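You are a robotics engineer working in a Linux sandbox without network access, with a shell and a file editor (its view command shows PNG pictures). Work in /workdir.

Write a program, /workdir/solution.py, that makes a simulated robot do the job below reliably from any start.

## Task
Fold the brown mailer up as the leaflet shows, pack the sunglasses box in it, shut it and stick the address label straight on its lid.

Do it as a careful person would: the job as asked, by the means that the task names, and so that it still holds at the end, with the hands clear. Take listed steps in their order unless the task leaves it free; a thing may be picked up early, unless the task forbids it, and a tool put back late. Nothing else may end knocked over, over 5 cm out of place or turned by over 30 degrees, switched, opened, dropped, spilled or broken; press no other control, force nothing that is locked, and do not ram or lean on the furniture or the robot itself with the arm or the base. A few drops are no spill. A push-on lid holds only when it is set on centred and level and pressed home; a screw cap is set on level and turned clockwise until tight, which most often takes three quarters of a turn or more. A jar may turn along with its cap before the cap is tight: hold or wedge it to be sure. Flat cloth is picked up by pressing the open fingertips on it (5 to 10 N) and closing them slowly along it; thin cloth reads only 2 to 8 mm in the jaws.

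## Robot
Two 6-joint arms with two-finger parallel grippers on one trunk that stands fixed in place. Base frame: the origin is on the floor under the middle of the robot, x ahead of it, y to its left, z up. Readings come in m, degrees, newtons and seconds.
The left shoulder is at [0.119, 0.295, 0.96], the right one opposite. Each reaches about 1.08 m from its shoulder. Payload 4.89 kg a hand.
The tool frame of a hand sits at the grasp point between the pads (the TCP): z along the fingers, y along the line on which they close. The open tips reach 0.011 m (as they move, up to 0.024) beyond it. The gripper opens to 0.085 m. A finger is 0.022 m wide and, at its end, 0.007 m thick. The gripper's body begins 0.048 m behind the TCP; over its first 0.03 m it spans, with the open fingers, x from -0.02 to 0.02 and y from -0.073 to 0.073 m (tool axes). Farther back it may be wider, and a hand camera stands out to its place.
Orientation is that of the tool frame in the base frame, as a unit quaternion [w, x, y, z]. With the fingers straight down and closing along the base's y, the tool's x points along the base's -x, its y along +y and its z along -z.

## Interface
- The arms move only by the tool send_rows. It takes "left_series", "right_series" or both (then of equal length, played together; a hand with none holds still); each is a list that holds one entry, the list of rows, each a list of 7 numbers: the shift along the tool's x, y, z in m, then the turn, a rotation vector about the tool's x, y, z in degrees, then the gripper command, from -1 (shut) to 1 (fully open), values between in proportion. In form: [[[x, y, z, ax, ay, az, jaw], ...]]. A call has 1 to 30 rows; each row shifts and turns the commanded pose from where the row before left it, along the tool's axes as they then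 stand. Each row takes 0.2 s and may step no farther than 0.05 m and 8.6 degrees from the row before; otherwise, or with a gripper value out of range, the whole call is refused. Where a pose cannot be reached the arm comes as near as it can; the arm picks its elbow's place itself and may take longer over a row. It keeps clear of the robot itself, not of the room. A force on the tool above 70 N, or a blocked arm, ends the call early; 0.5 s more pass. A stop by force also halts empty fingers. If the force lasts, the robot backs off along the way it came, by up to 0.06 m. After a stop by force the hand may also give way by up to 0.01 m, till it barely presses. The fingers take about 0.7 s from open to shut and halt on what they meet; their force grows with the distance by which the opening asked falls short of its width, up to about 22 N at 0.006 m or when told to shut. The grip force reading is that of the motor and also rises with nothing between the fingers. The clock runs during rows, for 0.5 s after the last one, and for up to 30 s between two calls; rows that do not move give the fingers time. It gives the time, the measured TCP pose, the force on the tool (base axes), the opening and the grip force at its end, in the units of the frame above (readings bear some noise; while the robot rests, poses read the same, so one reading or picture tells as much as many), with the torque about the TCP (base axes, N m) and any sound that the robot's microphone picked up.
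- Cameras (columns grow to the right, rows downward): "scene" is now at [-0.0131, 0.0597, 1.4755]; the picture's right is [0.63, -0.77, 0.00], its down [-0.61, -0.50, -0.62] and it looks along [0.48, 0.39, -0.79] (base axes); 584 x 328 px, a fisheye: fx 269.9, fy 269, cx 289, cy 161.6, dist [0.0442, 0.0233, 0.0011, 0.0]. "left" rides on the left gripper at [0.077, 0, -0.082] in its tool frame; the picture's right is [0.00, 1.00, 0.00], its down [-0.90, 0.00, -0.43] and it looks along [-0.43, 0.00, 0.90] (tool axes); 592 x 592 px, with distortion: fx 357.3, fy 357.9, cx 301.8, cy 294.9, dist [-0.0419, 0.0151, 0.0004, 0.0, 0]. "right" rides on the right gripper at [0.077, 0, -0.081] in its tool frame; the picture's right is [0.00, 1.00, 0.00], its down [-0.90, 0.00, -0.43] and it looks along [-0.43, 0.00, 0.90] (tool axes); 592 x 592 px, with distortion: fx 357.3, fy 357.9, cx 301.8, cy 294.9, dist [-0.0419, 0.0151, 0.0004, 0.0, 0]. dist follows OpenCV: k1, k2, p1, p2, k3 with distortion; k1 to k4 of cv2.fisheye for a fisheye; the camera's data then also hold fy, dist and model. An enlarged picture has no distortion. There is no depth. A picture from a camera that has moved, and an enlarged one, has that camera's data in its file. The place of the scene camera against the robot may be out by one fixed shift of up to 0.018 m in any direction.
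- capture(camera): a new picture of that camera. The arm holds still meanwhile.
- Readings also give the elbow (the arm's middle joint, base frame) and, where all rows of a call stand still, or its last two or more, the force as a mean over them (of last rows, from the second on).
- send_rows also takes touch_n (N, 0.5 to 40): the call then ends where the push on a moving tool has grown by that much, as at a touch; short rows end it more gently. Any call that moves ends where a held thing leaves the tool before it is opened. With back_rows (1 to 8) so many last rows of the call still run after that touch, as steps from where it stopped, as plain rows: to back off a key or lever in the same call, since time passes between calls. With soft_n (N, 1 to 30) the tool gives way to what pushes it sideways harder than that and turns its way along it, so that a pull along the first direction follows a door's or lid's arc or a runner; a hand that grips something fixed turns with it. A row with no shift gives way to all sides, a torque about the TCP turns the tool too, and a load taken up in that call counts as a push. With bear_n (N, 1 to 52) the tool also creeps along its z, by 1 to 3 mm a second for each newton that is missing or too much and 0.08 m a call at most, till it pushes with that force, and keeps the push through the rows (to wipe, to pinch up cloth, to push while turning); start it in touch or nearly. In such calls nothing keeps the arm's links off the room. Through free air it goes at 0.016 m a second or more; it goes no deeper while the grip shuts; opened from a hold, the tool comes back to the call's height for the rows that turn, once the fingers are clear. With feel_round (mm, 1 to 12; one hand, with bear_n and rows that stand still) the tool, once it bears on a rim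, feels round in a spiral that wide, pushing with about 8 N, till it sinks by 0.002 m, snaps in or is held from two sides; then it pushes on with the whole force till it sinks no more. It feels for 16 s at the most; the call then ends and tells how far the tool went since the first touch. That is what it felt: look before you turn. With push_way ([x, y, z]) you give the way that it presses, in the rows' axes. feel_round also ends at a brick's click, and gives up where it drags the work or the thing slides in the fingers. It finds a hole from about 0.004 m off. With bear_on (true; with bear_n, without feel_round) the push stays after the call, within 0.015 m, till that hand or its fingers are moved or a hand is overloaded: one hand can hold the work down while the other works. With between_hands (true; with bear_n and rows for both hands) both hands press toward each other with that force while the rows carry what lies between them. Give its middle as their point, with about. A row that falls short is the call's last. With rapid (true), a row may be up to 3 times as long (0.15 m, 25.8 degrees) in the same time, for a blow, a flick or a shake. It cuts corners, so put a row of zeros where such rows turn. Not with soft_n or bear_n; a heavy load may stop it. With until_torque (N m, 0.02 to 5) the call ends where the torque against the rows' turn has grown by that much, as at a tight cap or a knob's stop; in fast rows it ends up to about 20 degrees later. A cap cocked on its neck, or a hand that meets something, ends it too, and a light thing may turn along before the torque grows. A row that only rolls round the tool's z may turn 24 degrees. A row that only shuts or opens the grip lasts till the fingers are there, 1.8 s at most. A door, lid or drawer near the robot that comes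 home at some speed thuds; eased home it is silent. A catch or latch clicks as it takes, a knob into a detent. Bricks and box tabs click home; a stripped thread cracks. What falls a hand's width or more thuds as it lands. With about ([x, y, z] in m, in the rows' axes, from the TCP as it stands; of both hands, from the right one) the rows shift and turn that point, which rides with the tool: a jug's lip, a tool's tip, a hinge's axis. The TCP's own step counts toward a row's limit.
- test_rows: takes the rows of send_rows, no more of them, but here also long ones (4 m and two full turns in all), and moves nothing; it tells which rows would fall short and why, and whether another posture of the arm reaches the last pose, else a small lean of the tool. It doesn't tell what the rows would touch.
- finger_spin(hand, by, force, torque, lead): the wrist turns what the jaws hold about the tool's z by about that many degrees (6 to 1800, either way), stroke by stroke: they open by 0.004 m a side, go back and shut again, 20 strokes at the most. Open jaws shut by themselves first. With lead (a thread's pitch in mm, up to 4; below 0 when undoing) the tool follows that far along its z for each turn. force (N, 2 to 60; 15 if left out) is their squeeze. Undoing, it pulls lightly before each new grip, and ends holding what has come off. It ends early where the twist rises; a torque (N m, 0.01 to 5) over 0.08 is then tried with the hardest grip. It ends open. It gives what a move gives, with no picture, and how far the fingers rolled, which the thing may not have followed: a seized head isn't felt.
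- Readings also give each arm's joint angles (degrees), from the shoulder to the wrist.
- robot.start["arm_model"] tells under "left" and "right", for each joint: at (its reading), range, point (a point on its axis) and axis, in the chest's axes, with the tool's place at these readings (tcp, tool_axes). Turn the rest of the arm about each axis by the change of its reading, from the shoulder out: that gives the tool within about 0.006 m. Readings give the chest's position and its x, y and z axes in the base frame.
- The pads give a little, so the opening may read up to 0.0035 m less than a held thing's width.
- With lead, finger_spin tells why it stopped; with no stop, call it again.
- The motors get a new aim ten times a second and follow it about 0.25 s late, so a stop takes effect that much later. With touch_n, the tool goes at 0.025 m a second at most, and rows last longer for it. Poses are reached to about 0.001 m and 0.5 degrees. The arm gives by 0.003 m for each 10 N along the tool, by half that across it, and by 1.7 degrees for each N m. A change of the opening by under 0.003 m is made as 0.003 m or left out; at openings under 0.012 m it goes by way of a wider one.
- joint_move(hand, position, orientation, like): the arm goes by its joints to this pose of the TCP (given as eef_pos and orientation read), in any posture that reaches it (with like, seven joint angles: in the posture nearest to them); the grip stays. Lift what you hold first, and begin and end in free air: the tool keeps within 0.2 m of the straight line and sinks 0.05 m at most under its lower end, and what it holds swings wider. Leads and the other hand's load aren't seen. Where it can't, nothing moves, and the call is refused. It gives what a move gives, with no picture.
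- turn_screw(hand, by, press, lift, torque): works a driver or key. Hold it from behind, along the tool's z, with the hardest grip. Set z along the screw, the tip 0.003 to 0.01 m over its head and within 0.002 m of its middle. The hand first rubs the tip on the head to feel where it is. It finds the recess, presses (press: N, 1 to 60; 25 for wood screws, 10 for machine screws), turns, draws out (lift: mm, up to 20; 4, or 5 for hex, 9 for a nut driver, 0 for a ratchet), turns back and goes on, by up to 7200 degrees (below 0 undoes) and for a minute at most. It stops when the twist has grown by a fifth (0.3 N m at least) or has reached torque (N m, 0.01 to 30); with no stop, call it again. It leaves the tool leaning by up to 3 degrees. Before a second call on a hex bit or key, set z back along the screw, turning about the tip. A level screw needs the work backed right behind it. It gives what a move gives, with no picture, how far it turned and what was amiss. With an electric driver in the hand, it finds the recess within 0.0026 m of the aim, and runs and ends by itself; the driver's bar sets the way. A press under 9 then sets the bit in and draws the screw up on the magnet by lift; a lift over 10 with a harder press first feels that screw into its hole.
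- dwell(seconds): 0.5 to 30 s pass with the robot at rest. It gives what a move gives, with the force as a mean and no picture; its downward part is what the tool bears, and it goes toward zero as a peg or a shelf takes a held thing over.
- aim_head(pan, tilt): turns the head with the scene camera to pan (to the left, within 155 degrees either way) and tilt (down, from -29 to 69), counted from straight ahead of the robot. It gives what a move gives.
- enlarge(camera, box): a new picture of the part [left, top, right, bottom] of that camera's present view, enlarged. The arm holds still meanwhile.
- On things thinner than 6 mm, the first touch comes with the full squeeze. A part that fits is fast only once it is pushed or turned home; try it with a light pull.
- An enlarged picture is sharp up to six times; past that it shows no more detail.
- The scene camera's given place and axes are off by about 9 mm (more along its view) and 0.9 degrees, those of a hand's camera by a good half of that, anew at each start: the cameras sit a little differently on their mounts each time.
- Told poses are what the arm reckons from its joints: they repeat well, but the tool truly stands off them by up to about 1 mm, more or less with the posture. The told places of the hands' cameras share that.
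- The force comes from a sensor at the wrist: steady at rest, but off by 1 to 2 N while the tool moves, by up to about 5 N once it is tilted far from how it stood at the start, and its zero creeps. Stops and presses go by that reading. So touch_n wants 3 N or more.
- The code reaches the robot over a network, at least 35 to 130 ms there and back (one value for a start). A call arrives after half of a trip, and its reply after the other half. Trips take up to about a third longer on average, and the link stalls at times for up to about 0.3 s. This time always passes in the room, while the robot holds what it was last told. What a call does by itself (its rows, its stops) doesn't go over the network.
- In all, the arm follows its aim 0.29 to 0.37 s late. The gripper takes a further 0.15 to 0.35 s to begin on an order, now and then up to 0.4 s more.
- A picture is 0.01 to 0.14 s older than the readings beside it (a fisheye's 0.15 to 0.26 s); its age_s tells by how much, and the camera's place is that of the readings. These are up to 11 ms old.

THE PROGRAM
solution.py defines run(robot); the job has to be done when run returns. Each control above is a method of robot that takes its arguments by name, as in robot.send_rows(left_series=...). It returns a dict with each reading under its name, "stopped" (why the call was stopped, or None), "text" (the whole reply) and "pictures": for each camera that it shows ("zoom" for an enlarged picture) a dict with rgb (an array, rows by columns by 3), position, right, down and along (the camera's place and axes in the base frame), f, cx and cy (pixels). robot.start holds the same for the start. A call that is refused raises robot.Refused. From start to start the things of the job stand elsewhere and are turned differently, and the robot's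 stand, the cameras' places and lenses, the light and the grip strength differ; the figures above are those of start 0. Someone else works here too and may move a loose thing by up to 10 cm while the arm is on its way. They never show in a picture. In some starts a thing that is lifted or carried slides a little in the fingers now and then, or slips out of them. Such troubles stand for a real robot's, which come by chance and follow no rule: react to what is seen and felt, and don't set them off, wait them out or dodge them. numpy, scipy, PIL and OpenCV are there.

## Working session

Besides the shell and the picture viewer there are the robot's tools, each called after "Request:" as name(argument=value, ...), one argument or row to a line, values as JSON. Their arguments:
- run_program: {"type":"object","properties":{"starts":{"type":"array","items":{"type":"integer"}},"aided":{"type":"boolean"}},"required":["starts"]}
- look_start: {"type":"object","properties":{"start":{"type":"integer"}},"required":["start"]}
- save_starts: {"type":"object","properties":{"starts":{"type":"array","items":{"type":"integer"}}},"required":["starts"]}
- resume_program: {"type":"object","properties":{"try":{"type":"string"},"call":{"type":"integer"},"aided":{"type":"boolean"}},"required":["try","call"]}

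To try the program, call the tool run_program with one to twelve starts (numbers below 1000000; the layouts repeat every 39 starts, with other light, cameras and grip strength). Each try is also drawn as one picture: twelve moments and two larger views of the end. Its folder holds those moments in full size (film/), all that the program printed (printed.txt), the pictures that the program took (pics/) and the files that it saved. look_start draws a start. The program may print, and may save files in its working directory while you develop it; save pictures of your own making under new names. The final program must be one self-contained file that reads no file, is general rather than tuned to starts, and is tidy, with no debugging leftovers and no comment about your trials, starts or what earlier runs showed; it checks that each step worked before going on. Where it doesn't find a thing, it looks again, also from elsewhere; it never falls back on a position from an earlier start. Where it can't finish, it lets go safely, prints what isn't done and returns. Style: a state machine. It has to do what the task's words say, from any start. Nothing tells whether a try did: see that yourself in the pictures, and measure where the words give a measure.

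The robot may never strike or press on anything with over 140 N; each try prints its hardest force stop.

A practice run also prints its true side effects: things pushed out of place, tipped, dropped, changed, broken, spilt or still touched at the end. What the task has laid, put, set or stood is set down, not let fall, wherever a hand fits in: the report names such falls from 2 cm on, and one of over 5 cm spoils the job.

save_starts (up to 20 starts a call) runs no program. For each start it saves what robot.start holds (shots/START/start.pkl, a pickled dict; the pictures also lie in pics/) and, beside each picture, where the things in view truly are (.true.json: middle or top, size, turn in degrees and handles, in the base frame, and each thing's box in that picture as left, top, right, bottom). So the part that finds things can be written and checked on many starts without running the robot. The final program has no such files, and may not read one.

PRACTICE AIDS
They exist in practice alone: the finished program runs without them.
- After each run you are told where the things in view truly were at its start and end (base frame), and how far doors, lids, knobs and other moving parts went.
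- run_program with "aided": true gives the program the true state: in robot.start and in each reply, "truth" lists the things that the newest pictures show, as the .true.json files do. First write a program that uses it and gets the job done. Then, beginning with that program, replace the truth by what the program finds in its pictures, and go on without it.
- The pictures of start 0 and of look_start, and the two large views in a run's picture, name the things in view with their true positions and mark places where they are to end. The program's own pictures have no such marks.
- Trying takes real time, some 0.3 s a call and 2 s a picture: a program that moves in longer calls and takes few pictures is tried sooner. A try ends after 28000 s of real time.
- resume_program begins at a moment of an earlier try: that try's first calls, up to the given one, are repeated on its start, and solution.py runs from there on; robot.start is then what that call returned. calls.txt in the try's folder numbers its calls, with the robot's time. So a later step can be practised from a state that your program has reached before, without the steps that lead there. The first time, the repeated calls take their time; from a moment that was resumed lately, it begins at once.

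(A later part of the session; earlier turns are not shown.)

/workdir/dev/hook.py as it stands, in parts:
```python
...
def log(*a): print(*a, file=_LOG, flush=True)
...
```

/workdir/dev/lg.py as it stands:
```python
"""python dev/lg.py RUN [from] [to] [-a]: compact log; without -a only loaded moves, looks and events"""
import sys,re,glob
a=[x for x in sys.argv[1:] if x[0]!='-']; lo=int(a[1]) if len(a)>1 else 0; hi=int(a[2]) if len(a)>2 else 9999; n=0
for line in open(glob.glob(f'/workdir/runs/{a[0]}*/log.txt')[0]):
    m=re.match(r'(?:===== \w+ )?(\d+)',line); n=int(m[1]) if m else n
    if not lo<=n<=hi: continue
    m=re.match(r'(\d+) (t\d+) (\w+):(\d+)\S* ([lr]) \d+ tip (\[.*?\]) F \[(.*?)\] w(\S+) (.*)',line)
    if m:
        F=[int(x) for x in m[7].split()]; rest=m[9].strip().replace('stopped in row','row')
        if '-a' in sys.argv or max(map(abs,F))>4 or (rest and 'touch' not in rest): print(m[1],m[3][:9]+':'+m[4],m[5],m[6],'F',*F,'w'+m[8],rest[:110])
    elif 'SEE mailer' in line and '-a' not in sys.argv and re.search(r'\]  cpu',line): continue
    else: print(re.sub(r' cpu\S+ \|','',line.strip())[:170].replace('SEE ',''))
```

```bash
cd /workdir && python dev/lg.py 066_start3120 357 448 -a | cut -c1-220 | head -170; cat dev/x_bias.py
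```

```text
===== shut 357
358 hover:1101 r [167 -0 175] F -1 1 -1 w0.0 M=[-446 161 1 -52] B=[-441 164 21 129] L=[-92 263 75 -4] tuck=50 fw=90 lwing=91 rwing=91 lid=-0 lwt=86 rwt=85 
361 mailer [-444 161 -52] err 0.8 1.6 0.1  lfe=90
362 hold_down:1117 r [140 -0 126] F 0 1 -1 w0.0 bw=90
363 hold_down:1117 r [103 -1 61] F 0 1 1 w0.0 row 21 touch M=[-447 162 1 -52]
364 hold_down:1117 r [103 -0 60] F 0 -2 16 w0.0 
366 mailer [-445 162 -52] err 1.1 1.5 0.2 
367 shut:1701 l [-1 84 145] F -1 1 1 w0.0 PIN[104 9 60][1 -1 15]
368 shut:1702 l [-1 -3 123] F 1 3 3 w0.0 PIN[104 9 60][0 -0 14] M=[-447 161 1 -51] B=[-442 164 21 129] lid=48 bw=91
369 shut:1705 l [-0 -4 123] F 1 2 1 w69.2 PIN[104 9 60][1 1 13]
370 shut:1706 l [-1 -6 125] F 1 -4 2 w35.6 row 17 (left hand): the held thing left the tool; the commanded pose is now the measured one PIN[104 9 59][0 -
371 shut:1706 l [-0 -3 122] F 0 -5 2 w35.6 PIN[104 9 59][1 -0 14] tuck=102 lid=50
372 shut:1708 l [0 -17 106] F 1 2 23 w42.8 PIN[105 9 59][2 -2 16] M=[-447 162 1 -51] B=[-442 165 21 129] tuck=104 fw=91 lid=60 bw=91
373 shut:1709 l [-0 -14 104] F 0 5 17 w58.0 PIN[104 9 59][0 -1 16] B=[-442 164 21 129] tuck=93 fw=84 lid=64 bw=89
374 shut:1710 l [0 -24 66] F 0 -1 3 w56.8 PIN[105 8 36][-0 1 -1] M=[-460 155 1 -46] B=[-452 161 21 133] tuck=56 fw=90 lid=85 bw=91
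375 shut:1711 l [-0 -23 59] F 1 1 8 w58.8 PIN[105 8 36][-0 1 -1] M=[-462 153 1 -46] B=[-454 159 21 133] tuck=49 fw=91 lid=86
376 shut:1712 l [-0 -25 101] F 1 -1 0 w54.0 row 3 (left hand): the held thing left the tool; the commanded pose is now the measured one PIN[105 8 36][-1 0
377 shut:1712 l [0 -23 200] F 0 -1 0 w54.0 PIN[105 8 35][-1 0 -1] tuck=52 lid=50
378 shut:1713 r [164 8 126] F 0 0 -1 w0.0 
379 stand_off:1126 r [432 -273 465] F 1 0 -1 w85.1 
382 mailer [-461 152 -47] err 2.0 0.3 -0.5 lid49
TROUBLE shut the lid is not shut
===== recover 382
383 free_hand:1022 l [-2 -41 204] F 0 0 -1 w68.9 
384 free_hand:1023 l [-2 -41 215] F 0 0 -1 w68.9 
385 stand_off:1126 r [411 -301 474] F 1 0 -2 w85.1 
386 sight:1132 l [-7 -88 447] F 0 -1 -1 w85.1 
389 mailer [-461 153 -47] err 0.9 0.6 -0.6 tuck65
===== face_front 389
===== square_wings 389
392 mailer [-461 153 -47] err 0.9 0.4 -0.6 
===== shut 392
393 hover:1101 r [169 -1 172] F 0 1 -1 w0.0 
396 mailer [-462 153 -47] err 0.2 -0.1 -0.5 
397 hold_down:1117 r [141 -0 125] F -1 1 -1 w0.0 
398 hold_down:1117 r [105 0 60] F -1 1 0 w0.0 row 21 touch M=[-461 154 1 -46]
399 hold_down:1117 r [105 0 60] F 0 -1 14 w0.0 
401 mailer [-461 153 -47] err 0.3 -0.3 -0.6 
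402 shut:1701 l [0 84 145] F 0 1 1 w0.0 PIN[105 -0 60][0 -2 15]
403 shut:1702 l [-0 -4 123] F 0 2 2 w0.0 PIN[105 -0 59][0 -1 16]
404 shut:1705 l [-0 -4 122] F 0 1 0 w68.9 PIN[105 -0 59][-0 -0 15]
405 shut:1706 l [-1 -5 123] F -2 -5 1 w36.1 PIN[105 1 59][-0 -0 15] M=[-459 156 1 -48] B=[-452 161 21 132] tuck=99 lid=54 bw=87
406 shut:1708 l [-0 -21 107] F 0 -8 22 w42.3 PIN[106 1 59][-0 1 14] B=[-451 162 21 132] tuck=103 lid=62 bw=90
407 shut:1709 l [-0 -21 95] F 0 0 0 w54.3 PIN[105 1 59][0 -0 15] B=[-451 162 21 131] tuck=60 fw=90 lid=68 bw=91
408 shut:1710 l [-0 -25 69] F 0 -1 4 w55.2 PIN[105 1 59][0 0 15] tuck=53 lid=86
409 shut:1711 l [-0 -24 66] F 0 3 11 w56.3 PIN[105 1 59][0 1 15] B=[-452 162 21 131] tuck=48 fw=91 lid=87
410 shut:1712 l [-0 -26 195] F 1 0 -1 w54.3 PIN[105 1 59][0 0 15] lid=53
411 shut:1713 r [152 1 142] F -1 0 -1 w0.0 M=[-460 157 1 -48] B=[-452 162 21 132]
412 stand_off:1126 r [409 -302 474] F 0 0 -1 w85.1 
415 mailer [-459 154 -48] err 2.5 -0.7 -0.1 lid52
TROUBLE shut the lid is not shut
===== recover 415
416 free_hand:1022 l [0 -56 198] F 0 0 -1 w69.7 
417 free_hand:1023 l [0 -56 210] F 1 -1 -1 w69.7 
418 stand_off:1126 r [421 -294 474] F 1 0 -1 w85.1 
419 sight:1132 l [-5 -88 448] F 1 -1 -2 w82.9 
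422 mailer [-459 155 -48] err 1.6 0.1 -0.2 tuck45
===== face_front 422
===== square_wings 422
425 mailer [-459 155 -48] err 1.7 -0.0 -0.2 
===== shut 425
426 hover:1101 r [168 -1 171] F 0 1 -1 w0.0 
429 mailer [-459 155 -48] err 1.5 -0.1 -0.1 
430 hold_down:1117 r [140 -1 125] F -1 1 -1 w0.0 
431 hold_down:1117 r [104 -1 60] F -1 1 0 w0.0 row 21 touch
432 hold_down:1117 r [104 -1 60] F 0 -2 16 w0.0 
434 mailer [-460 156 -48] err 0.6 -0.1 -0.1 
435 shut:1701 l [1 84 146] F 0 1 0 w0.0 PIN[105 -1 60][0 -2 15]
436 shut:1702 l [0 -3 123] F 0 2 1 w0.0 PIN[105 -1 60][0 -1 15]
437 shut:1705 l [0 -3 122] F 0 0 0 w69.7 PIN[104 -1 60][0 -1 15]
438 shut:1706 l [-0 -4 123] F -3 -6 1 w36.1 PIN[105 -0 60][0 1 15] M=[-457 159 2 -50] B=[-449 164 21 130] tuck=97 lid=56 bw=87
439 shut:1708 l [-0 -21 96] F -3 -7 2 w36.1 PIN[105 1 59][0 1 14] M=[-453 164 1 -52] B=[-445 167 21 128] tuck=89 lid=73
440 shut:1709 l [0 -19 96] F 1 -1 0 w55.2 PIN[105 1 59][-0 1 14] tuck=60 lid=69 bw=91
441 shut:1710 l [0 -25 69] F 0 -1 4 w55.7 PIN[105 1 59][-0 1 14] tuck=53 lid=86
442 shut:1711 l [0 -24 67] F 1 2 11 w56.8 PIN[105 0 58][1 1 13] tuck=46 lid=87
443 shut:1712 l [-0 -25 196] F 0 -1 -1 w55.2 PIN[105 0 58][2 0 15] tuck=48 lid=54
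444 shut:1713 r [153 0 141] F -1 1 -1 w0.0 B=[-446 168 21 128]
445 stand_off:1126 r [419 -294 471] F 1 -1 -2 w85.1 
448 mailer [-452 162 -52] err 1.7 -0.1 -0.2 lid52
TROUBLE shut the lid is not shut
===== recover 448

BIAS = -9
_hold_down = Job.hold_down
def _biased(self, *a, **k):
    _hold_down(self, *a, **k)
    if not getattr(self, 'biased', 0):
        self.biased = 1
        self.place_mailer(self.mailer.moved(y=BIAS))
Job.hold_down = _biased
```

```bash
cd /workdir && cat src/b_hand.py
```

```text
# ---------------------------------------------------------------- the robot

FULL_GAP = 85.0
ROWS_A_CALL = 30
ROWS_A_SECOND = 5


def tip_reach(gap):
    """How far the fingertips stand out beyond the TCP at this opening."""
    return np.sqrt(57.2 ** 2 - (gap / 2 - 5.5) ** 2) - 32.6


class Rig:
    """The robot, its last readings, the sounds it heard and the frame in which places are given."""

    def __init__(self, robot):
        self.robot = robot
        self.readings = robot.start
        self.sounds = []
        self.frame = Frame((600, 0), -90)
        self.hands = [Hand(self, 'left', -1), Hand(self, 'right', 1)]

    def send(self, **arguments):
        self.readings = self.robot.send_rows(**arguments)
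        for line in re.findall(r'heard: (.*)', self.readings['text']):
            self.sounds += re.findall(r'\w+', line)
        return self.readings


class Hand:
    """One arm.  A waypoint is (place, attitude, opening); what is left out stays as it was.

    The place is that of the fingertips' middle or, after lead_with, that of one finger's tip.
    """

    def __init__(self, rig, name, side):
        self.rig, self.name, self.side = rig, name, side
        start = rig.readings
        self.shoulder = (np.array(start['arm_model'][name]['point'][0]) + start['chest position']) * 1000
        self.gap = min(FULL_GAP, self.width)
        self.finger = 0
        self.carrying = self.pinning = False
        self.position = np.zeros(3)
        self.pose = attitude(self.easy_bearing())
        self.resync()

    # -- readings

    @property
    def width(self):
        return self.rig.readings[self.name + '_gripper_width'] * 1000

    @property
    def squeeze(self):
        return self.rig.readings[self.name + '_finger_force']

    @property
    def force(self):
        return np.array(self.rig.readings[self.name + '_ft_force']) @ self.rig.frame.axes

    @property
    def tip(self):
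        position, axes = self.measured()
        return self.rig.frame.into(position + axes @ self.tip_offset(self.gap))

    def measured(self):
        w, x, y, z = self.rig.readings[self.name + '_orientation']
        return np.array(self.rig.readings[self.name + '_eef_pos']) * 1000, Rotation.from_quat([x, y, z, w]).as_matrix()

    def resync(self, samples=1):
        """Draw the reckoned pose toward the measured one; rows are steps from the reckoned pose."""
        position, axes = self.measured()
        self.position = self.position + (position - self.position) / samples
        self.pose = self.pose + (attitude_of(axes, self.pose[0]) - self.pose) / samples
        self.samples = samples - 1

    # -- poses

    def tip_offset(self, gap):
        return np.array([0, self.finger * gap / 2, tip_reach(gap)])

    def lead_with(self, pose=None, way=None):
        """Let places mean the tip of the finger that lies this way; with no arguments, the middle again."""
        self.finger = 0 if pose is None else np.sign(tool_axes(pose)[:, 1] @ way)

    def easy_bearing(self):
        """The camera's bearing in the base frame with the wrist in the middle of its range."""
        return 180 + bearing(self.rig.frame.centre - self.shoulder) - 12 * self.side

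    def easiest(self, *bearings):
        return min(bearings, key=lambda camera: abs(wrap(camera + self.rig.frame.yaw - self.easy_bearing())))

    def in_base(self, pose, before):
        """An attitude in the base frame, reached from the one before without winding the wrist up."""
        frame = self.rig.frame
        camera = pose[0] + frame.yaw
        near = before[0] if abs(wrap(camera - before[0])) < 25 else self.easy_bearing()
        return np.array([near + wrap(camera - near), *(frame.axes[:2, :2] @ pose[1:])])

    def links(self, position, axes):
        """The arm and its camera as rods (end, end, radius) at this TCP pose, and the play that is left to them."""
        wrist = position - 242 * axes[:, 2]
        span = wrist - self.shoulder
        swing = bearing(span) - self.side * np.degrees(np.arcsin(min(1, 133 / length(span[:2]))))
        outward, inward = heading(swing), self.side * heading(swing + 90)
        stub = np.cross(inward, axes[:, 2])
        knee = wrist + 100 * self.side * stub / max(length(stub), 1e-6)
        ahead, above = (knee - self.shoulder) @ outward, (knee - self.shoulder)[2]
        stretch = np.hypot(ahead, above)
        opening = np.arccos(np.clip((425 ** 2 + stretch ** 2 - 392 ** 2) / (850 * stretch), -1, 1))
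        rise = np.arctan2(above, ahead) + opening
        elbow = self.shoulder + 425 * (outward * np.cos(rise) + UP * np.sin(rise))
        forearm, camera = knee - 127 * inward, position + axes @ (85, 0, -100)
        rods = [(self.shoulder + 138 * inward, elbow + 138 * inward, 60), (elbow + 150 * inward, elbow, 60),
                (elbow, forearm, 42), (forearm - 20 * inward, knee, 42), (knee, wrist, 42),
                (wrist - 20 * axes[:, 2], position - 60 * axes[:, 2], 42), (position - 100 * axes[:, 2], camera, 20)]
        roll = np.degrees(np.arccos(np.clip((knee - wrist) @ axes[:, 0] / 100, -1, 1)))
        from_forearm = np.linalg.norm(np.linspace(elbow, forearm) - camera, axis=1).min() - 66
        return rods, min(817 - stretch, 2 * (172 - roll), from_forearm)

    def shape(self, own_camera):
        """Rods that cover the arm, the hand and its fingers as they stand; its own camera sees only the fingers."""
        position, axes = self.measured()
        rods = [(one, other, radius + 14) for one, other, radius in self.links(position, axes)[0]]
        rods = [] if own_camera else rods + [(self.shoulder - UP * 160, self.shoulder, 90)]
        for side in SIDES:
            base, knuckle, tip = (position + axes @ (0, side * y, z) for y, z in (
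                (50, -65), (self.width / 2 + 16, -20), (self.width / 2 + 4, tip_reach(self.width) - 7)))
            rods += [(base, knuckle, 22), (knuckle, tip, 14)]
        return rods

    # -- moving

    def plan(self, waypoints, step, turn, grip):
        """One (tip in the base frame, attitude in the base frame, opening) for each row."""
        last = self.position + tool_axes(self.pose) @ self.tip_offset(self.gap), self.pose, self.gap
        aims = []
        for aim in waypoints:
            aim = [old if new is None else new for new, old in zip(aim, last)]
            shift, swing, squeeze = (new - old for new, old in zip(aim, last))
            rows = max(length(shift) / step, (abs(swing[0]) + length(swing[1:])) / turn, abs(squeeze) / grip, 1)
            for part in np.linspace(0, 1, int(np.ceil(rows)) + 1)[1:]:
                aims.append((last[0] + shift * part, last[1] + swing * part, last[2] + squeeze * part))
            last = aim
        return aims

    def play(self, aims, **options):
        """Send one call's rows; tell why it ended early, if it did."""
        rows = []
        for tip, pose, gap in aims:
            before, axes = tool_axes(self.pose), tool_axes(pose)
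            position = tip - axes @ self.tip_offset(gap)
            swing = Rotation.from_matrix(before.T @ axes).as_rotvec(degrees=True)
            row = [*((position - self.position) @ before / 1000), *swing, np.clip(2 * gap / FULL_GAP - 1, -1, 1)]
            rows.append([float(number) for number in row])
            self.position, self.pose, self.gap = position, pose, gap
        reply = self.rig.send(**{self.name + '_series': [rows]}, **options)
        self.pinning = 'bear_on' in options
        why = reply['stopped'] or ('out of reach' if 'out of reach' in reply['text'] else None)
        if why or 'bear_n' in options:
            self.resync()
        return why

    def follow(self, waypoints, step=35, turn=8, grip=FULL_GAP, wait=0.0, **options):
        """Go through the waypoints and then wait; tell why the arm stopped, if it did."""
        aims, last = [], self.pose
        for place, pose, gap in ((*waypoint, None, None)[:3] for waypoint in waypoints):
            last = last if pose is None else self.in_base(pose, last)
            aims.append((None if place is None else self.rig.frame.out(place), last, gap))
        aims = self.plan(aims, step, turn, grip)
        aims += aims[-1:] * round(wait * ROWS_A_SECOND)
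        while aims:
            why = self.play(aims[:ROWS_A_CALL], **options)
            if why and 'held thing' in why and not self.carrying:
                row = re.search(r'row (\d+)', why)
                aims = self.plan(aims[int(row.group(1)) - 1 if row else 0:], step, turn, grip)
            elif why:
                return why
            else:
                aims = aims[ROWS_A_CALL:]
        return None

    def move(self, *waypoints, **options):
        why = self.follow(waypoints, **options)
        if why:
            raise Trouble(f'the {self.name} arm stopped: {why}')

    def fly(self, *waypoints, **options):
        """Move and end in free air, where the readings can correct the reckoned pose."""
        self.move(*waypoints, wait=0.2, **options)
        self.resync(min(self.samples + 2, 4))

    def grip(self, gap, wait=0.0):
        """Open or shut the fingers while the hand stays where it is."""
        self.gap = gap
        self.move((None,), wait=wait)

    def feel(self, *waypoints, force=5):
        """Go slowly through the waypoints; tell whether the hand met something on the way."""
        why = self.follow(waypoints, step=4, touch_n=force)
        if why and 'changed by' not in why:
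            raise Trouble(f'the {self.name} arm stopped: {why}')
        return bool(why)

    def press(self, force, *waypoints, **options):
        """Push straight down with this force, standing still or along the waypoints."""
        down = [float(part) for part in -self.measured()[1][2]]
        if not waypoints:
            waypoints, options = [(None,)], dict(options, wait=1.4)
        self.move(*waypoints, bear_n=force, push_way=down, **options)

    def land(self, place, pose, height=65, force=5):
        """Come in along the tool with shut fingers, feeling the way from this height on, and touch down on a place."""
        self.lead_with()
        back = wristward(pose)
        self.fly((place + back * height / back[2], pose, 0))
        touched = self.feel((place + back * 10 + UP * 6,), (place - UP * 8,), force=force)
        if not touched or abs(self.tip[2] - place[2] - 3) > 8:
            raise Trouble(f'the {self.name} hand did not land where it should')

    def pin(self, place, pose, height=65, force=30):
        """Land on a place and keep pressing on it while the other hand works."""
        self.land(place, pose, height)
        self.press(force, bear_on=True)

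    def withdraw(self, height=150):
        """Lift off and back away along the tool."""
        back = -self.measured()[1][:, 2] @ self.rig.frame.axes
        clear = self.tip + UP * 12
        self.fly((clear,), (clear + back * max(0, height - clear[2]) / max(back[2], 0.5),))

    def above(self, height):
        """The waypoint straight over the fingertips at this height, or where they are if that is higher."""
        return (at_height(self.tip, max(self.tip[2], height)),)

    def sighting(self, target, distance, pose):
        """The waypoint from which the hand's camera sees the target clear of the fingers."""
        self.lead_with()
        camera = np.array([77, 0, -82]) + distance * np.array([-sind(12), 0, cosd(12)])
        return target + tool_axes(pose) @ (self.tip_offset(FULL_GAP) - camera), pose, FULL_GAP
```

```bash
cd /workdir && ls runs | tail -32; for r in runs/061_* runs/064_*; do b=$(basename $r); echo "## $b"; python dev/lg.py $b 0 9999 -a 2>/dev/null | awk '/===== shut/{f=1} /===== peel/{f=0} f' | grep -E "shut:17(0[5-9]|1[01])|shut:16" | cut -c1-200 | sed -e 's/B=\[[^]]*\]//' ; done | head -120
```

```text
060_start183
060_start184
060_start188
060_start189
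061_start200
061_start211
061_start215
061_start220
061_start221
061_start222
061_start225
061_start232
061_start233
062_start222
063_start1001
063_start10566
063_start12345
063_start1354
063_start2087
063_start3120
063_start4413
063_start5562
063_start6718
063_start7891
063_start8230
063_start9047
064_start1001
064_start10566
064_start3120
064_start9047
065_start3120
066_start3120
## 061_start200
369 shut:1696 l [1 89 271] F 1 0 0 w1.5 PIN[104 -0 59][2 -1 15] tuck=50
370 shut:1696 l [1 85 146] F 1 0 0 w0.0 PIN[104 -0 59][2 -1 15]
371 shut:1697 l [0 -3 123] F 0 0 3 w0.0 PIN[104 -0 58][2 -1 15] M=[-446 163 1 -54]  bw=91 lid=45
378 shut:1705 l [-0 -23 62] F 3 2 10 w57.3 PIN[104 -0 58][1 1 14] lid=91 tuck=88
379 shut:1706 l [-0 -25 195] F 1 1 0 w55.6 PIN[104 -0 58][1 0 15]
380 shut:1707 r [152 -1 142] F 1 1 2 w0.0 
## 061_start211
343 shut:1696 l [0 84 145] F 1 1 0 w0.0 PIN[104 -1 61][1 -3 14]
344 shut:1697 l [0 -3 123] F 0 2 2 w0.0 PIN[104 -1 61][1 -3 14] bw=91 lid=45
351 shut:1705 l [0 -24 62] F 2 2 11 w56.2 PIN[104 -0 61][1 -0 14] lid=91 tuck=88
352 shut:1706 l [-0 -25 195] F 1 0 -1 w55.1 PIN[104 -0 61][1 -1 14] bw=91
353 shut:1707 r [150 -1 143] F 0 0 0 w0.0 
## 061_start215
338 shut:1696 l [1 88 272] F 0 -1 1 w1.7 PIN[106 -0 60][0 -4 15]
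339 shut:1696 l [1 83 146] F -1 -1 2 w0.0 PIN[106 -0 60][0 -4 14]
340 shut:1697 l [1 -4 123] F -1 0 4 w0.0 PIN[106 -0 60][-0 -4 15] bw=91 lid=45
347 shut:1705 l [-0 -23 61] F 1 1 11 w56.1 PIN[106 0 59][1 -1 14] lid=91 tuck=88
348 shut:1706 l [-0 -25 195] F 0 -1 0 w54.8 PIN[106 0 59][1 -1 14] bw=91
349 shut:1707 r [153 -0 141] F -1 -1 0 w0.0 
## 061_start220
352 shut:1696 r [-0 88 271] F 1 0 0 w3.0 PIN[-104 2 61][-5 -3 14]
353 shut:1696 r [-0 84 146] F 0 0 1 w0.0 PIN[-104 2 61][-5 -4 15]
354 shut:1697 r [-1 -3 123] F 0 1 3 w0.0 PIN[-104 2 60][-3 -1 15] M=[-442 160 1 20]  bw=91 lid=46
361 shut:1705 r [-0 -23 61] F 1 3 12 w55.5 PIN[-105 3 60][-3 -1 14] lid=91 tuck=88
362 shut:1706 r [0 -25 195] F 1 0 0 w54.8 PIN[-105 3 60][-4 -1 15] bw=91
363 shut:1707 l [-151 2 141] F -2 -1 -1 w0.0 
## 061_start221
361 shut:1696 l [-0 89 271] F 1 0 0 w3.9 PIN[105 -0 60][4 -4 14]
362 shut:1696 l [-0 84 145] F 1 0 0 w0.0 PIN[105 0 60][3 -1 14]
363 shut:1697 l [0 -3 123] F 2 0 2 w0.0 PIN[105 0 60][2 -1 14] M=[-445 164 1 -54] bw=91 lid=44
369 shut:1705 l [-0 -25 61] F 1 2 12 w55.2 PIN[105 0 59][2 -0 15] lid=91 tuck=88
370 shut:1706 l [-1 -26 195] F 1 0 -1 w53.7 PIN[105 0 59][3 -0 16] bw=91
371 shut:1707 r [152 -0 140] F 1 0 -1 w0.0 
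## 061_start222
340 shut:1696 l [1 89 271] F 0 -1 0 w2.8 PIN[105 0 60][2 -3 15]
341 shut:1696 l [0 84 146] F 0 -2 1 w0.0 PIN[105 0 60][2 -3 15]
342 shut:1697 l [0 -3 123] F 1 -3 4 w0.0 PIN[105 1 60][2 -2 15] M=[-444 162 1 -48]  bw=91 lid=44
349 shut:1705 l [-0 -23 62] F 1 2 12 w56.7 PIN[106 1 59][2 -2 15] lid=91 tuck=88
350 shut:1706 l [-0 -25 196] F 0 0 0 w55.6 PIN[105 1 59][2 -3 15] bw=91
351 shut:1707 r [152 1 142] F 1 -1 2 w0.0 
## 061_start225
339 shut:1696 r [-1 88 271] F 1 0 -1 w1.5 PIN[-104 0 61][-2 -1 14]
340 shut:1696 r [-1 84 146] F 2 -1 -1 w0.0 PIN[-104 0 61][-2 -1 15]
341 shut:1697 r [-1 -3 124] F 3 0 2 w0.0 PIN[-105 0 61][-2 -0 14] M=[-444 164 1 19]  bw=91 lid=44
347 shut:1705 r [-0 -24 61] F 0 2 10 w56.4 PIN[-104 1 60][-1 2 14] lid=91 tuck=88
348 shut:1706 r [-1 -26 195] F 0 1 0 w54.7 PIN[-104 1 60][-1 1 14] bw=91
349 shut:1707 l [-150 1 143] F -1 1 1 w0.0 
## 061_start232
357 shut:1696 l [1 89 272] F 1 0 0 w11.6 PIN[105 0 59][1 -2 15]
358 shut:1696 l [1 84 147] F 1 -1 1 w0.0 PIN[105 0 59][1 -2 15]
359 shut:1697 l [0 -3 123] F 2 1 3 w0.0 PIN[105 0 59][1 -1 15] M=[-444 165 1 -54]  bw=91 lid=45
366 shut:1705 l [-0 -23 61] F 0 2 11 w56.4 PIN[105 0 59][1 -1 14] lid=91 tuck=88
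367 shut:1706 l [-1 -24 195] F 0 1 0 w54.7 PIN[105 0 59][1 -1 14] bw=91
368 shut:1707 r [151 -1 141] F 0 -1 -1 w0.0 
## 061_start233
342 shut:1696 l [-1 89 271] F 0 2 -1 w3.2 PIN[105 -0 59][6 -3 15] M=[-442 162 1 -52]
343 shut:1696 l [-1 85 146] F 0 2 -1 w0.0 PIN[105 -0 59][6 -4 16]
344 shut:1697 l [0 -2 124] F -1 4 2 w0.0 PIN[104 -0 59][4 -3 15] M=[-442 161 1 -51]  bw=91 lid=45
351 shut:1705 l [-0 -22 62] F 0 3 11 w56.0 PIN[105 0 58][3 -1 14] M=[-444 162 1 -51] lid=91 tuck=88
352 shut:1706 l [-1 -24 193] F 0 1 -1 w54.3 PIN[105 0 58][4 -1 15] bw=91
353 shut:1707 r [151 -0 139] F 0 0 -2 w0.0 
## 064_start1001
344 shut:1705 l [0 -4 123] F 1 1 2 w69.5 PIN[105 -1 60][2 -1 14] M=[-445 164 1 -53]  lid=43
345 shut:1706 l [-0 -4 124] F -2 -3 1 w36.0 PIN[105 -1 60][1 -1 14] M=[-444 164 1 -53] bw=90 lid=46 tuck=116
346 shut:1708 l [0 -20 97] F -3 -1 -1 w36.4 PIN[105 -1 60][1 -1 14] M=[-444 164 1 -54]  lid=66 tuck=117
347 shut:1709 l [0 -20 96] F -1 -1 0 w55.1 PIN[105 -1 60][1 -1 14] fw=89 tuck=104
348 shut:1710 l [0 -26 68] F -1 -1 2 w55.1 PIN[105 -1 60][1 -1 14] lid=87 tuck=93
349 shut:1711 l [0 -24 61] F -1 2 12 w56.2 PIN[105 -1 60][1 -1 14] lid=91 tuck=88
## 064_start10566
438 shut:1705 l [1 -3 123] F 0 2 2 w69.7 PIN[106 -0 61][-0 -0 14] M=[-444 163 1 -47]  lid=43
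439 shut:1706 l [0 -5 125] F -1 -4 4 w34.7 row 16 (left hand): the held thing left the tool; the commanded pose is now the measured one PIN[106 -0 61][-0
440 shut:1706 l [-0 -3 122] F 0 -3 4 w35.6 PIN[106 0 61][-1 -0 15] M=[-444 164 1 -47]  tuck=118
441 shut:1708 l [0 -19 95] F -2 -4 3 w35.6 PIN[106 0 60][-0 0 15] lid=68
442 shut:1709 l [-0 -18 94] F 0 -1 3 w56.3 PIN[106 -0 60][-1 -0 14] M=[-445 164 1 -47]  tuck=103 lid=66 fw=88
443 shut:1710 l [-0 -24 65] F -1 0 3 w56.3 PIN[106 -0 60][-0 -0 15] tuck=90 lid=89 fw=89
444 shut:1711 l [-0 -23 62] F 0 1 11 w54.7 PIN[106 -0 60][-1 0 15] tuck=88 lid=91
## 064_start3120
369 shut:1705 l [-0 -4 123] F 1 2 2 w68.9 PIN[104 -1 60][1 -1 15] M=[-448 160 1 -50] 
370 shut:1706 l [-1 -5 125] F 0 -4 2 w35.6 row 17 (left hand): the held thing left the tool; the commanded pose is now the measured one PIN[104 -1 60][0 
371 shut:1706 l [-0 -3 122] F 0 -5 2 w35.6 PIN[104 -1 60][0 -0 14] lid=46 tuck=117
372 shut:1708 l [-0 -20 96] F -1 -6 1 w36.4 PIN[104 -1 60][0 0 14] M=[-448 162 1 -51]  lid=66 tuck=118
373 shut:1709 l [-0 -18 95] F 0 -1 2 w55.7 PIN[104 -1 59][0 -0 14] fw=88 tuck=103
374 shut:1710 l [-0 -25 65] F -1 0 1 w55.7 PIN[104 -1 59][0 -0 14] fw=89 lid=88 tuck=92
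375 shut:1711 l [-0 -23 61] F 0 1 10 w56.8 PIN[104 -1 59][0 0 14] lid=91 tuck=88
## 064_start9047
344 shut:1705 l [-0 -4 122] F -1 1 2 w69.3 PIN[105 -0 60][2 0 14] M=[-449 159 1 -47]  lid=42 tuck=52
345 shut:1706 l [0 -5 123] F -1 1 2 w36.7 row 17 (left hand): the held thing left the tool; the commanded pose is now the measured one PIN[105 -0 60][2 
346 shut:1706 l [0 -4 123] F 0 -2 4 w36.0 PIN[105 -0 60][2 0 14] tuck=124
347 shut:1708 l [-0 -20 96] F 1 -1 3 w37.1 PIN[105 -0 59][1 0 14] M=[-450 159 1 -48]  lid=65 tuck=125
348 shut:1709 l [-0 -19 95] F -2 1 1 w54.9 PIN[105 -0 58][3 -1 14] M=[-451 159 1 -47]  fw=89 tuck=104
349 shut:1710 l [-0 -25 67] F -1 0 4 w54.9 PIN[105 -0 58][2 0 14] lid=88 tuck=92
350 shut:1711 l [-0 -23 62] F -1 2 10 w56.3 PIN[105 -0 58][2 0 14] lid=91 tuck=88
```

```bash
cd /workdir && sed -n 95,184p src/a_geometry.py; ls runs/063_start3120; cat runs/063_start3120/printed.txt
```

```text
    return np.array([camera, lean * cosd(toward), lean * sind(toward)])


def sided(side, camera, lean, toward):
    """An attitude as given for the mailer's left side, mirrored for its right."""
    return attitude(camera, lean, toward) if side < 0 else attitude(180 - camera, lean, 180 - toward)


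def tool_axes(pose):
    return turned([-pose[2], pose[1], 0]) @ turned(UP * pose[0]) @ np.diag([1.0, -1.0, -1.0])


def attitude_of(axes, camera_near):
    wrist = -axes[:, 2]
    level = length(wrist[:2])
    lean = np.degrees(np.arctan2(level, wrist[2])) * wrist[:2] / max(level, 1e-9)
    camera = bearing(turned([lean[1], -lean[0], 0]) @ axes[:, 0])
    return np.array([camera_near + wrap(camera - camera_near), *lean])


def wristward(pose):
    return -tool_axes(pose)[:, 2]


# ---------------------------------------------------------------- the things

def both_ways(outline, flip):
    """An outline together with its mirror image."""
    return list(outline) + [(u * flip[0], v * flip[1]) for u, v in outline[::-1]]


def mailer_panels():
    """For each panel: the one it hangs on, a point and the axis of its crease, and its flat outline."""
    across, along = (-1, 1), (1, -1)
    panels = {
        'floor': (None, None, None, both_ways([(98.7, -59.6), (98.7, 59.6)], across)),
        'front': ('floor', -59.6 * V, -U, both_ways([(94.5, -122), (94.5, -59.6)], across)),
        'back': ('floor', 59.6 * V, U, both_ways([(94.5, 59.6), (94.5, 122)], across)),
        'lid': ('back', 122 * V, U, both_ways([(86.3, 122), (86.3, 236.2)], across)),
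        'tuck': ('lid', 236.2 * V, U, both_ways([(82.4, 236.2), (82.4, 275), (76.4, 288.3), (62.4, 294.1)], across)),
    }
    ear = [(94.5, 63.3), (150, 63.3), (150, 104.8), (123, 119.2), (94.5, 119.2)]
    wing = [(86.3, 124.8), (90, 124.8), (112.4, 135.2), (127.6, 152), (140.7, 175), (140.7, 212.8), (86.3, 230.6)]
    for side in SIDES:
        for name, parent, crease, outline in (
                ('front ear', 'front', 94.5, [(u, -v) for u, v in ear]),
                ('back ear', 'back', 94.5, ear),
                ('outer', 'floor', 98.7, both_ways([(98.7, 61), (162.6, 61)], along)),
                ('top', ('outer', side), 162.6, both_ways([(162.6, 56.4), (169.6, 56.4)], along)),
                ('inner', ('top', side), 169.6, both_ways([(169.6, 55.4), (230.1, 54)], along)),
                ('wing', 'lid', 86.3, wing)):
            panels[name, side] = (parent, side * crease * U, -side * V, [(side * u, v) for u, v in outline])
    return panels


PANELS = mailer_panels()
CREASES = list(PANELS)[1:]
CARD = 3.0
WALL_TOP = 66.0
BOX_SIZE = np.array([155.0, 54.0, 36.0])
LABEL_SIZE = 100.0
LABEL_CREASE = np.array([0.0, -LABEL_SIZE / 6, 75.0])


def mailer_plates(folds):
    """The under and upper face of each panel, eight corners each, with the creases at these angles."""
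    placed, plates = {}, []
    for name, (parent, point, axis, outline) in PANELS.items():
        axes, shift = placed.get(parent, (np.eye(3), np.zeros(3)))
        if folds.get(name):
            crease, fold = point + UP * CARD / 3, turned(axis * folds[name])
            axes, shift = axes @ fold, shift + axes @ (crease - fold @ crease)
        placed[name] = axes, shift
        corners = outline + outline[-1:] * (8 - len(outline))
        plates.append(np.array([[(u, v, z) for u, v in corners] for z in (0, CARD)]) @ axes.T + shift)
    return np.array(plates)


def block(low, high):
    """A block between two corners, in the form of the mailer's plates."""
    corners = [(low[0], low[1]), (high[0], low[1]), (high[0], high[1]), (low[0], high[1])]
    return np.array([[[(x, y, z) for x, y in corners] for z in (low[2], high[2])]], float)


BOX = block(BOX_SIZE * (-0.5, -0.5, 0), BOX_SIZE * (0.5, 0.5, 1))
LABEL = block((-LABEL_SIZE / 2, -LABEL_SIZE / 2, -0.2), (LABEL_SIZE / 2, LABEL_SIZE / 2, 0.2))
FEEDER = block((-57, -20, 0), (57, 86, 74))
TABLE = block((-2000, 0, -29), (0, 2000, 0))
BLANK = mailer_plates({})

calls.txt
film
film.png
pics
printed.txt
solution.py
shut: the lid is not shut
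shut: the lid is not shut
shut: the mailer has been moved
shut: the mailer has been moved
Not done: shutting the mailer, sticking the label on
```

```bash
cd /workdir && cat dev/lg.py; grep -n "shut" runs/061_start200/log.txt | head -20 | cut -c1-400
```

```text
"""python dev/lg.py RUN [from] [to] [-a]: compact log; without -a only loaded moves, looks and events"""
import sys,re,glob
a=[x for x in sys.argv[1:] if x[0]!='-']; lo=int(a[1]) if len(a)>1 else 0; hi=int(a[2]) if len(a)>2 else 9999; n=0
for line in open(glob.glob(f'/workdir/runs/{a[0]}*/log.txt')[0]):
    m=re.match(r'(?:===== \w+ )?(\d+)',line); n=int(m[1]) if m else n
    if not lo<=n<=hi: continue
    m=re.match(r'(\d+) (t\d+) (\w+):(\d+)\S* ([lr]) \d+ tip (\[.*?\]) F \[(.*?)\] w(\S+) (.*)',line)
    if m:
        F=[int(x) for x in m[7].split()]; rest=m[9].strip().replace('stopped in row','row')
        if '-a' in sys.argv or max(map(abs,F))>4 or (rest and 'touch' not in rest): print(m[1],m[3][:9]+':'+m[4],m[5],m[6],'F',*F,'w'+m[8],rest[:110])
    elif 'SEE mailer' in line and '-a' not in sys.argv and re.search(r'\]  cpu',line): continue
    else: print(re.sub(r' cpu\S+ \|','',line.strip())[:170].replace('SEE ',''))
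302:===== shut 359
305:364 t671 hold_down:1114<shut:1694 r 3 tip [142 -0 126] F [0 -0 2] w0.0  
306:365 t676 hold_down:1114<shut:1694 r 22 tip [104 -0 59] F [1 -1 2] w0.0 stopped in row 22 touch B=[-436 168 21 125]
307:366 t679 hold_down:1114<shut:1694 r 8 tip [104 0 59] F [2 -2 15] w0.0  B=[-436 168 21 126]
309:369 t687 shut:1696<work:995 l 30 tip [1 89 271] F [1 0 -0] w1.5  PIN[104 -0 59][2 -1 15] tuck=50
310:370 t689 shut:1696<work:995 l 6 tip [1 85 146] F [1 -0 0] w0.0  PIN[104 -0 59][2 -1 15] 
311:371 t693 shut:1697<work:995 l 16 tip [0 -3 123] F [-0 0 3] w0.0  PIN[104 -0 58][2 -1 15] M=[-446 163 1 -54] B=[-437 168 21 126] bw=91 lid=45
312:372 t695 shut:1700<work:995 l 9 tip [0 -3 123] F [1 2 1] w69.6  PIN[104 -0 58][2 0 14] M=[-450 161 1 -52] B=[-441 166 21 128] lid=43
313:373 t700 shut:1701<work:995 l 17 tip [1 -4 124] F [1 0 2] w36.8 stopped in row 17 (left hand): the held thing left the tool; the commanded pose is now the measured one PIN[104 -0 58][2 1 15] lid=44 tuck=118
314:374 t701 shut:1701<work:995 l 1 tip [1 -4 123] F [3 -2 4] w36.4  PIN[104 -0 58][2 1 15] tuck=120
315:375 t704 shut:1702<work:995 l 11 tip [0 -20 96] F [5 -1 3] w37.2  PIN[104 -0 58][1 1 15] M=[-449 161 1 -52] B=[-440 167 21 128] lid=66
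316:376 t707 shut:1703<work:995 l 12 tip [-0 -19 95] F [1 2 2] w56.0  PIN[104 -0 58][1 0 15] M=[-451 161 1 -52] B=[-443 166 21 129] fw=89 tuck=103
317:377 t710 shut:1704<work:995 l 10 tip [-0 -25 67] F [1 1 3] w56.0  PIN[104 -0 58][1 0 15] lid=88 tuck=91
318:378 t712 shut:1705<work:995 l 8 tip [-0 -23 62] F [3 2 10] w57.3  PIN[104 -0 58][1 1 14] lid=91 tuck=88
319:379 t714 shut:1706<work:995 l 6 tip [-0 -25 195] F [1 1 -0] w55.6  PIN[104 -0 58][1 0 15] 
320:380 t716 shut:1707<work:995 r 5 tip [152 -1 142] F [1 1 2] w0.0  
321:381 t719 stand_off:1123<shut:1708 r 14 tip [438 -281 472] F [-0 1 2] w85.3  
```

```bash
cd /workdir && cat > /tmp/w.py <<'E'
import re,glob
for f in sorted(glob.glob('runs/0[56]*/log.txt')):
    st={}; inshut=False; tmax=0; w0=None; tw=None
    for line in open(f):
        if line.startswith('====='):
            if inshut: 
                print(f.split('/')[1], 'wings',w0,'at max',tw,'tuck max',tmax,'lid end',st.get('lid'),'tops',st.get('lwt'),st.get('rwt'),'fw',st.get('fw'))
            inshut='shut' in line.split()[1]; tmax=0; w0=(st.get('lwing'),st.get('rwing'))
        if ' tip ' in line:
            for k,v in re.findall(r'(\w+)=(-?\d+)(?=\s|$)',line): st[k]=int(v)
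            if inshut and st.get('tuck',0)>tmax: tmax=st['tuck']; tw=(st.get('lwing'),st.get('rwing'))
    if inshut: print(f.split('/')[1], 'wings',w0,'at max',tw,'tuck max',tmax,'lid end',st.get('lid'))
E
python /tmp/w.py
```

```text
050_start78 wings (92, 92) at max (92, 92) tuck max 120 lid end 91 tops 86 86 fw 89
050_start90 wings (92, 92) at max (92, 92) tuck max 48 lid end 0 tops 84 84 fw 90
050_start90 wings (92, 92) at max (92, 92) tuck max 48 lid end 0 tops 84 84 fw 90
050_start90 wings (92, 92) at max (92, 92) tuck max 48 lid end 0 tops 84 84 fw 90
050_start90 wings (92, 92) at max (92, 92) tuck max 123 lid end 91 tops 84 84 fw 89
050_start95 wings (92, 91) at max (92, 91) tuck max 48 lid end 0 tops 86 84 fw 90
050_start95 wings (92, 91) at max (92, 91) tuck max 48 lid end 0 tops 86 84 fw 90
050_start95 wings (92, 91) at max (92, 91) tuck max 48 lid end 0 tops 86 84 fw 90
050_start95 wings (92, 91) at max (92, 91) tuck max 48 lid end 0 tops 86 84 fw 90
054_start109 wings (84, 94) at max (84, 94) tuck max 50 lid end 23 tops 86 87 fw 90
054_start114 wings (92, 92) at max (92, 92) tuck max 115 lid end 91 tops 86 86 fw 89
054_start82 wings (92, 91) at max (92, 91) tuck max 110 lid end 91 tops 89 88 fw 89
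054_start87 wings (92, 91) at max (92, 91) tuck max 115 lid end 91 tops 87 86 fw 89
054_start91 wings (92, 92) at max (92, 92) tuck max 119 lid end 91 tops 86 86 fw 89
054_start97 wings (92, 92) at max (92, 92) tuck max 116 lid end 91 tops 87 87 fw 89
055_start109 wings (None, None) at max (84, 94) tuck max 50 lid end 11
056_start109 wings (92, None) at max (92, None) tuck max 114 lid end 91 tops None None fw 89
057_start118 wings (92, 90) at max (92, 90) tuck max 112 lid end 91 tops 87 84 fw 89
057_start124 wings (91, 91) at max (91, 91) tuck max 114 lid end 91 tops 85 84 fw 89
057_start127 wings (92, 93) at max (92, 93) tuck max 105 lid end 91 tops 86 87 fw 89
057_start131 wings (91, 90) at max (91, 90) tuck max 114 lid end 91 tops 85 85 fw 89
057_start140 wings (92, 94) at max (92, 94) tuck max 114 lid end 91 tops 82 83 fw 89
057_start152 wings (92, 92) at max (92, 92) tuck max 118 lid end 91 tops 86 86 fw 89
058_start118 wings (None, None) at max (92, 90) tuck max 115 lid end 91 tops 87 84 fw 89
059_start118 wings (None, None) at max (92, 90) tuck max 115 lid end 91 tops 87 84 fw 89
060_start162 wings (92, 92) at max (92, 92) tuck max 116 lid end 91 tops 87 87 fw 89
060_start171 wings (93, 92) at max (93, 92) tuck max 107 lid end 91 tops 88 88 fw 89
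060_start177 wings (93, 91) at max (93, 91) tuck max 120 lid end 91 tops 85 84 fw 89
060_start180 wings (91, 91) at max (91, 91) tuck max 115 lid end 91 tops 85 84 fw 89
060_start183 wings (92, 92) at max (92, 92) tuck max 116 lid end 91 tops 87 86 fw 89
060_start184 wings (92, 93) at max (92, 93) tuck max 111 lid end 91 tops 85 87 fw 89
060_start188 wings (90, 91) at max (90, 91) tuck max 116 lid end 91 tops 86 85 fw 89
060_start189 wings (92, 92) at max (92, 92) tuck max 111 lid end 91 tops 86 86 fw 89
061_start200 wings (91, 91) at max (91, 91) tuck max 120 lid end 91 tops 85 84 fw 89
061_start211 wings (92, 91) at max (92, 91) tuck max 115 lid end 91 tops 85 86 fw 89
061_start215 wings (92, 90) at max (92, 90) tuck max 114 lid end 91 tops 88 84 fw 89
061_start220 wings (92, 92) at max (92, 92) tuck max 109 lid end 91 tops 87 86 fw 89
061_start221 wings (91, 92) at max (91, 92) tuck max 116 lid end 91 tops 86 84 fw 89
061_start222 wings (91, 92) at max (91, 92) tuck max 119 lid end 91 tops 86 84 fw 89
061_start225 wings (93, 94) at max (93, 94) tuck max 112 lid end 91 tops 83 86 fw 89
061_start232 wings (91, 92) at max (91, 92) tuck max 116 lid end 91 tops 85 84 fw 89
061_start233 wings (91, 92) at max (91, 92) tuck max 115 lid end 91 tops 88 86 fw 89
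062_start222 wings (91, 91) at max (91, 91) tuck max 116 lid end 91 tops 86 84 fw 89
064_start1001 wings (91, 93) at max (91, 93) tuck max 117 lid end 91 tops 85 85 fw 89
064_start10566 wings (91, 92) at max (91, 92) tuck max 118 lid end 91 tops 85 86 fw 89
064_start3120 wings (91, 91) at max (91, 91) tuck max 118 lid end 91 tops 86 85 fw 89
064_start9047 wings (92, 92) at max (92, 92) tuck max 125 lid end 91 tops 86 88 fw 89
065_start3120 wings (None, None) at max (91, 91) tuck max 115 lid end 91 tops 86 85 fw 89
066_start3120 wings (None, None) at max (91, 91) tuck max 104 lid end 50 tops 86 85 fw 91
066_start3120 wings (91, 91) at max (91, 91) tuck max 103 lid end 53 tops 86 85 fw 91
066_start3120 wings (91, 91) at max (91, 91) tuck max 97 lid end 54 tops 86 85 fw 91
066_start3120 wings (91, 91) at max (91, 91) tuck max 93 lid end 54 tops 86 85 fw 91
066_start3120 wings (90, 91) at max (90, 91) tuck max 100 lid end 54 tops 86 85 fw 91
```

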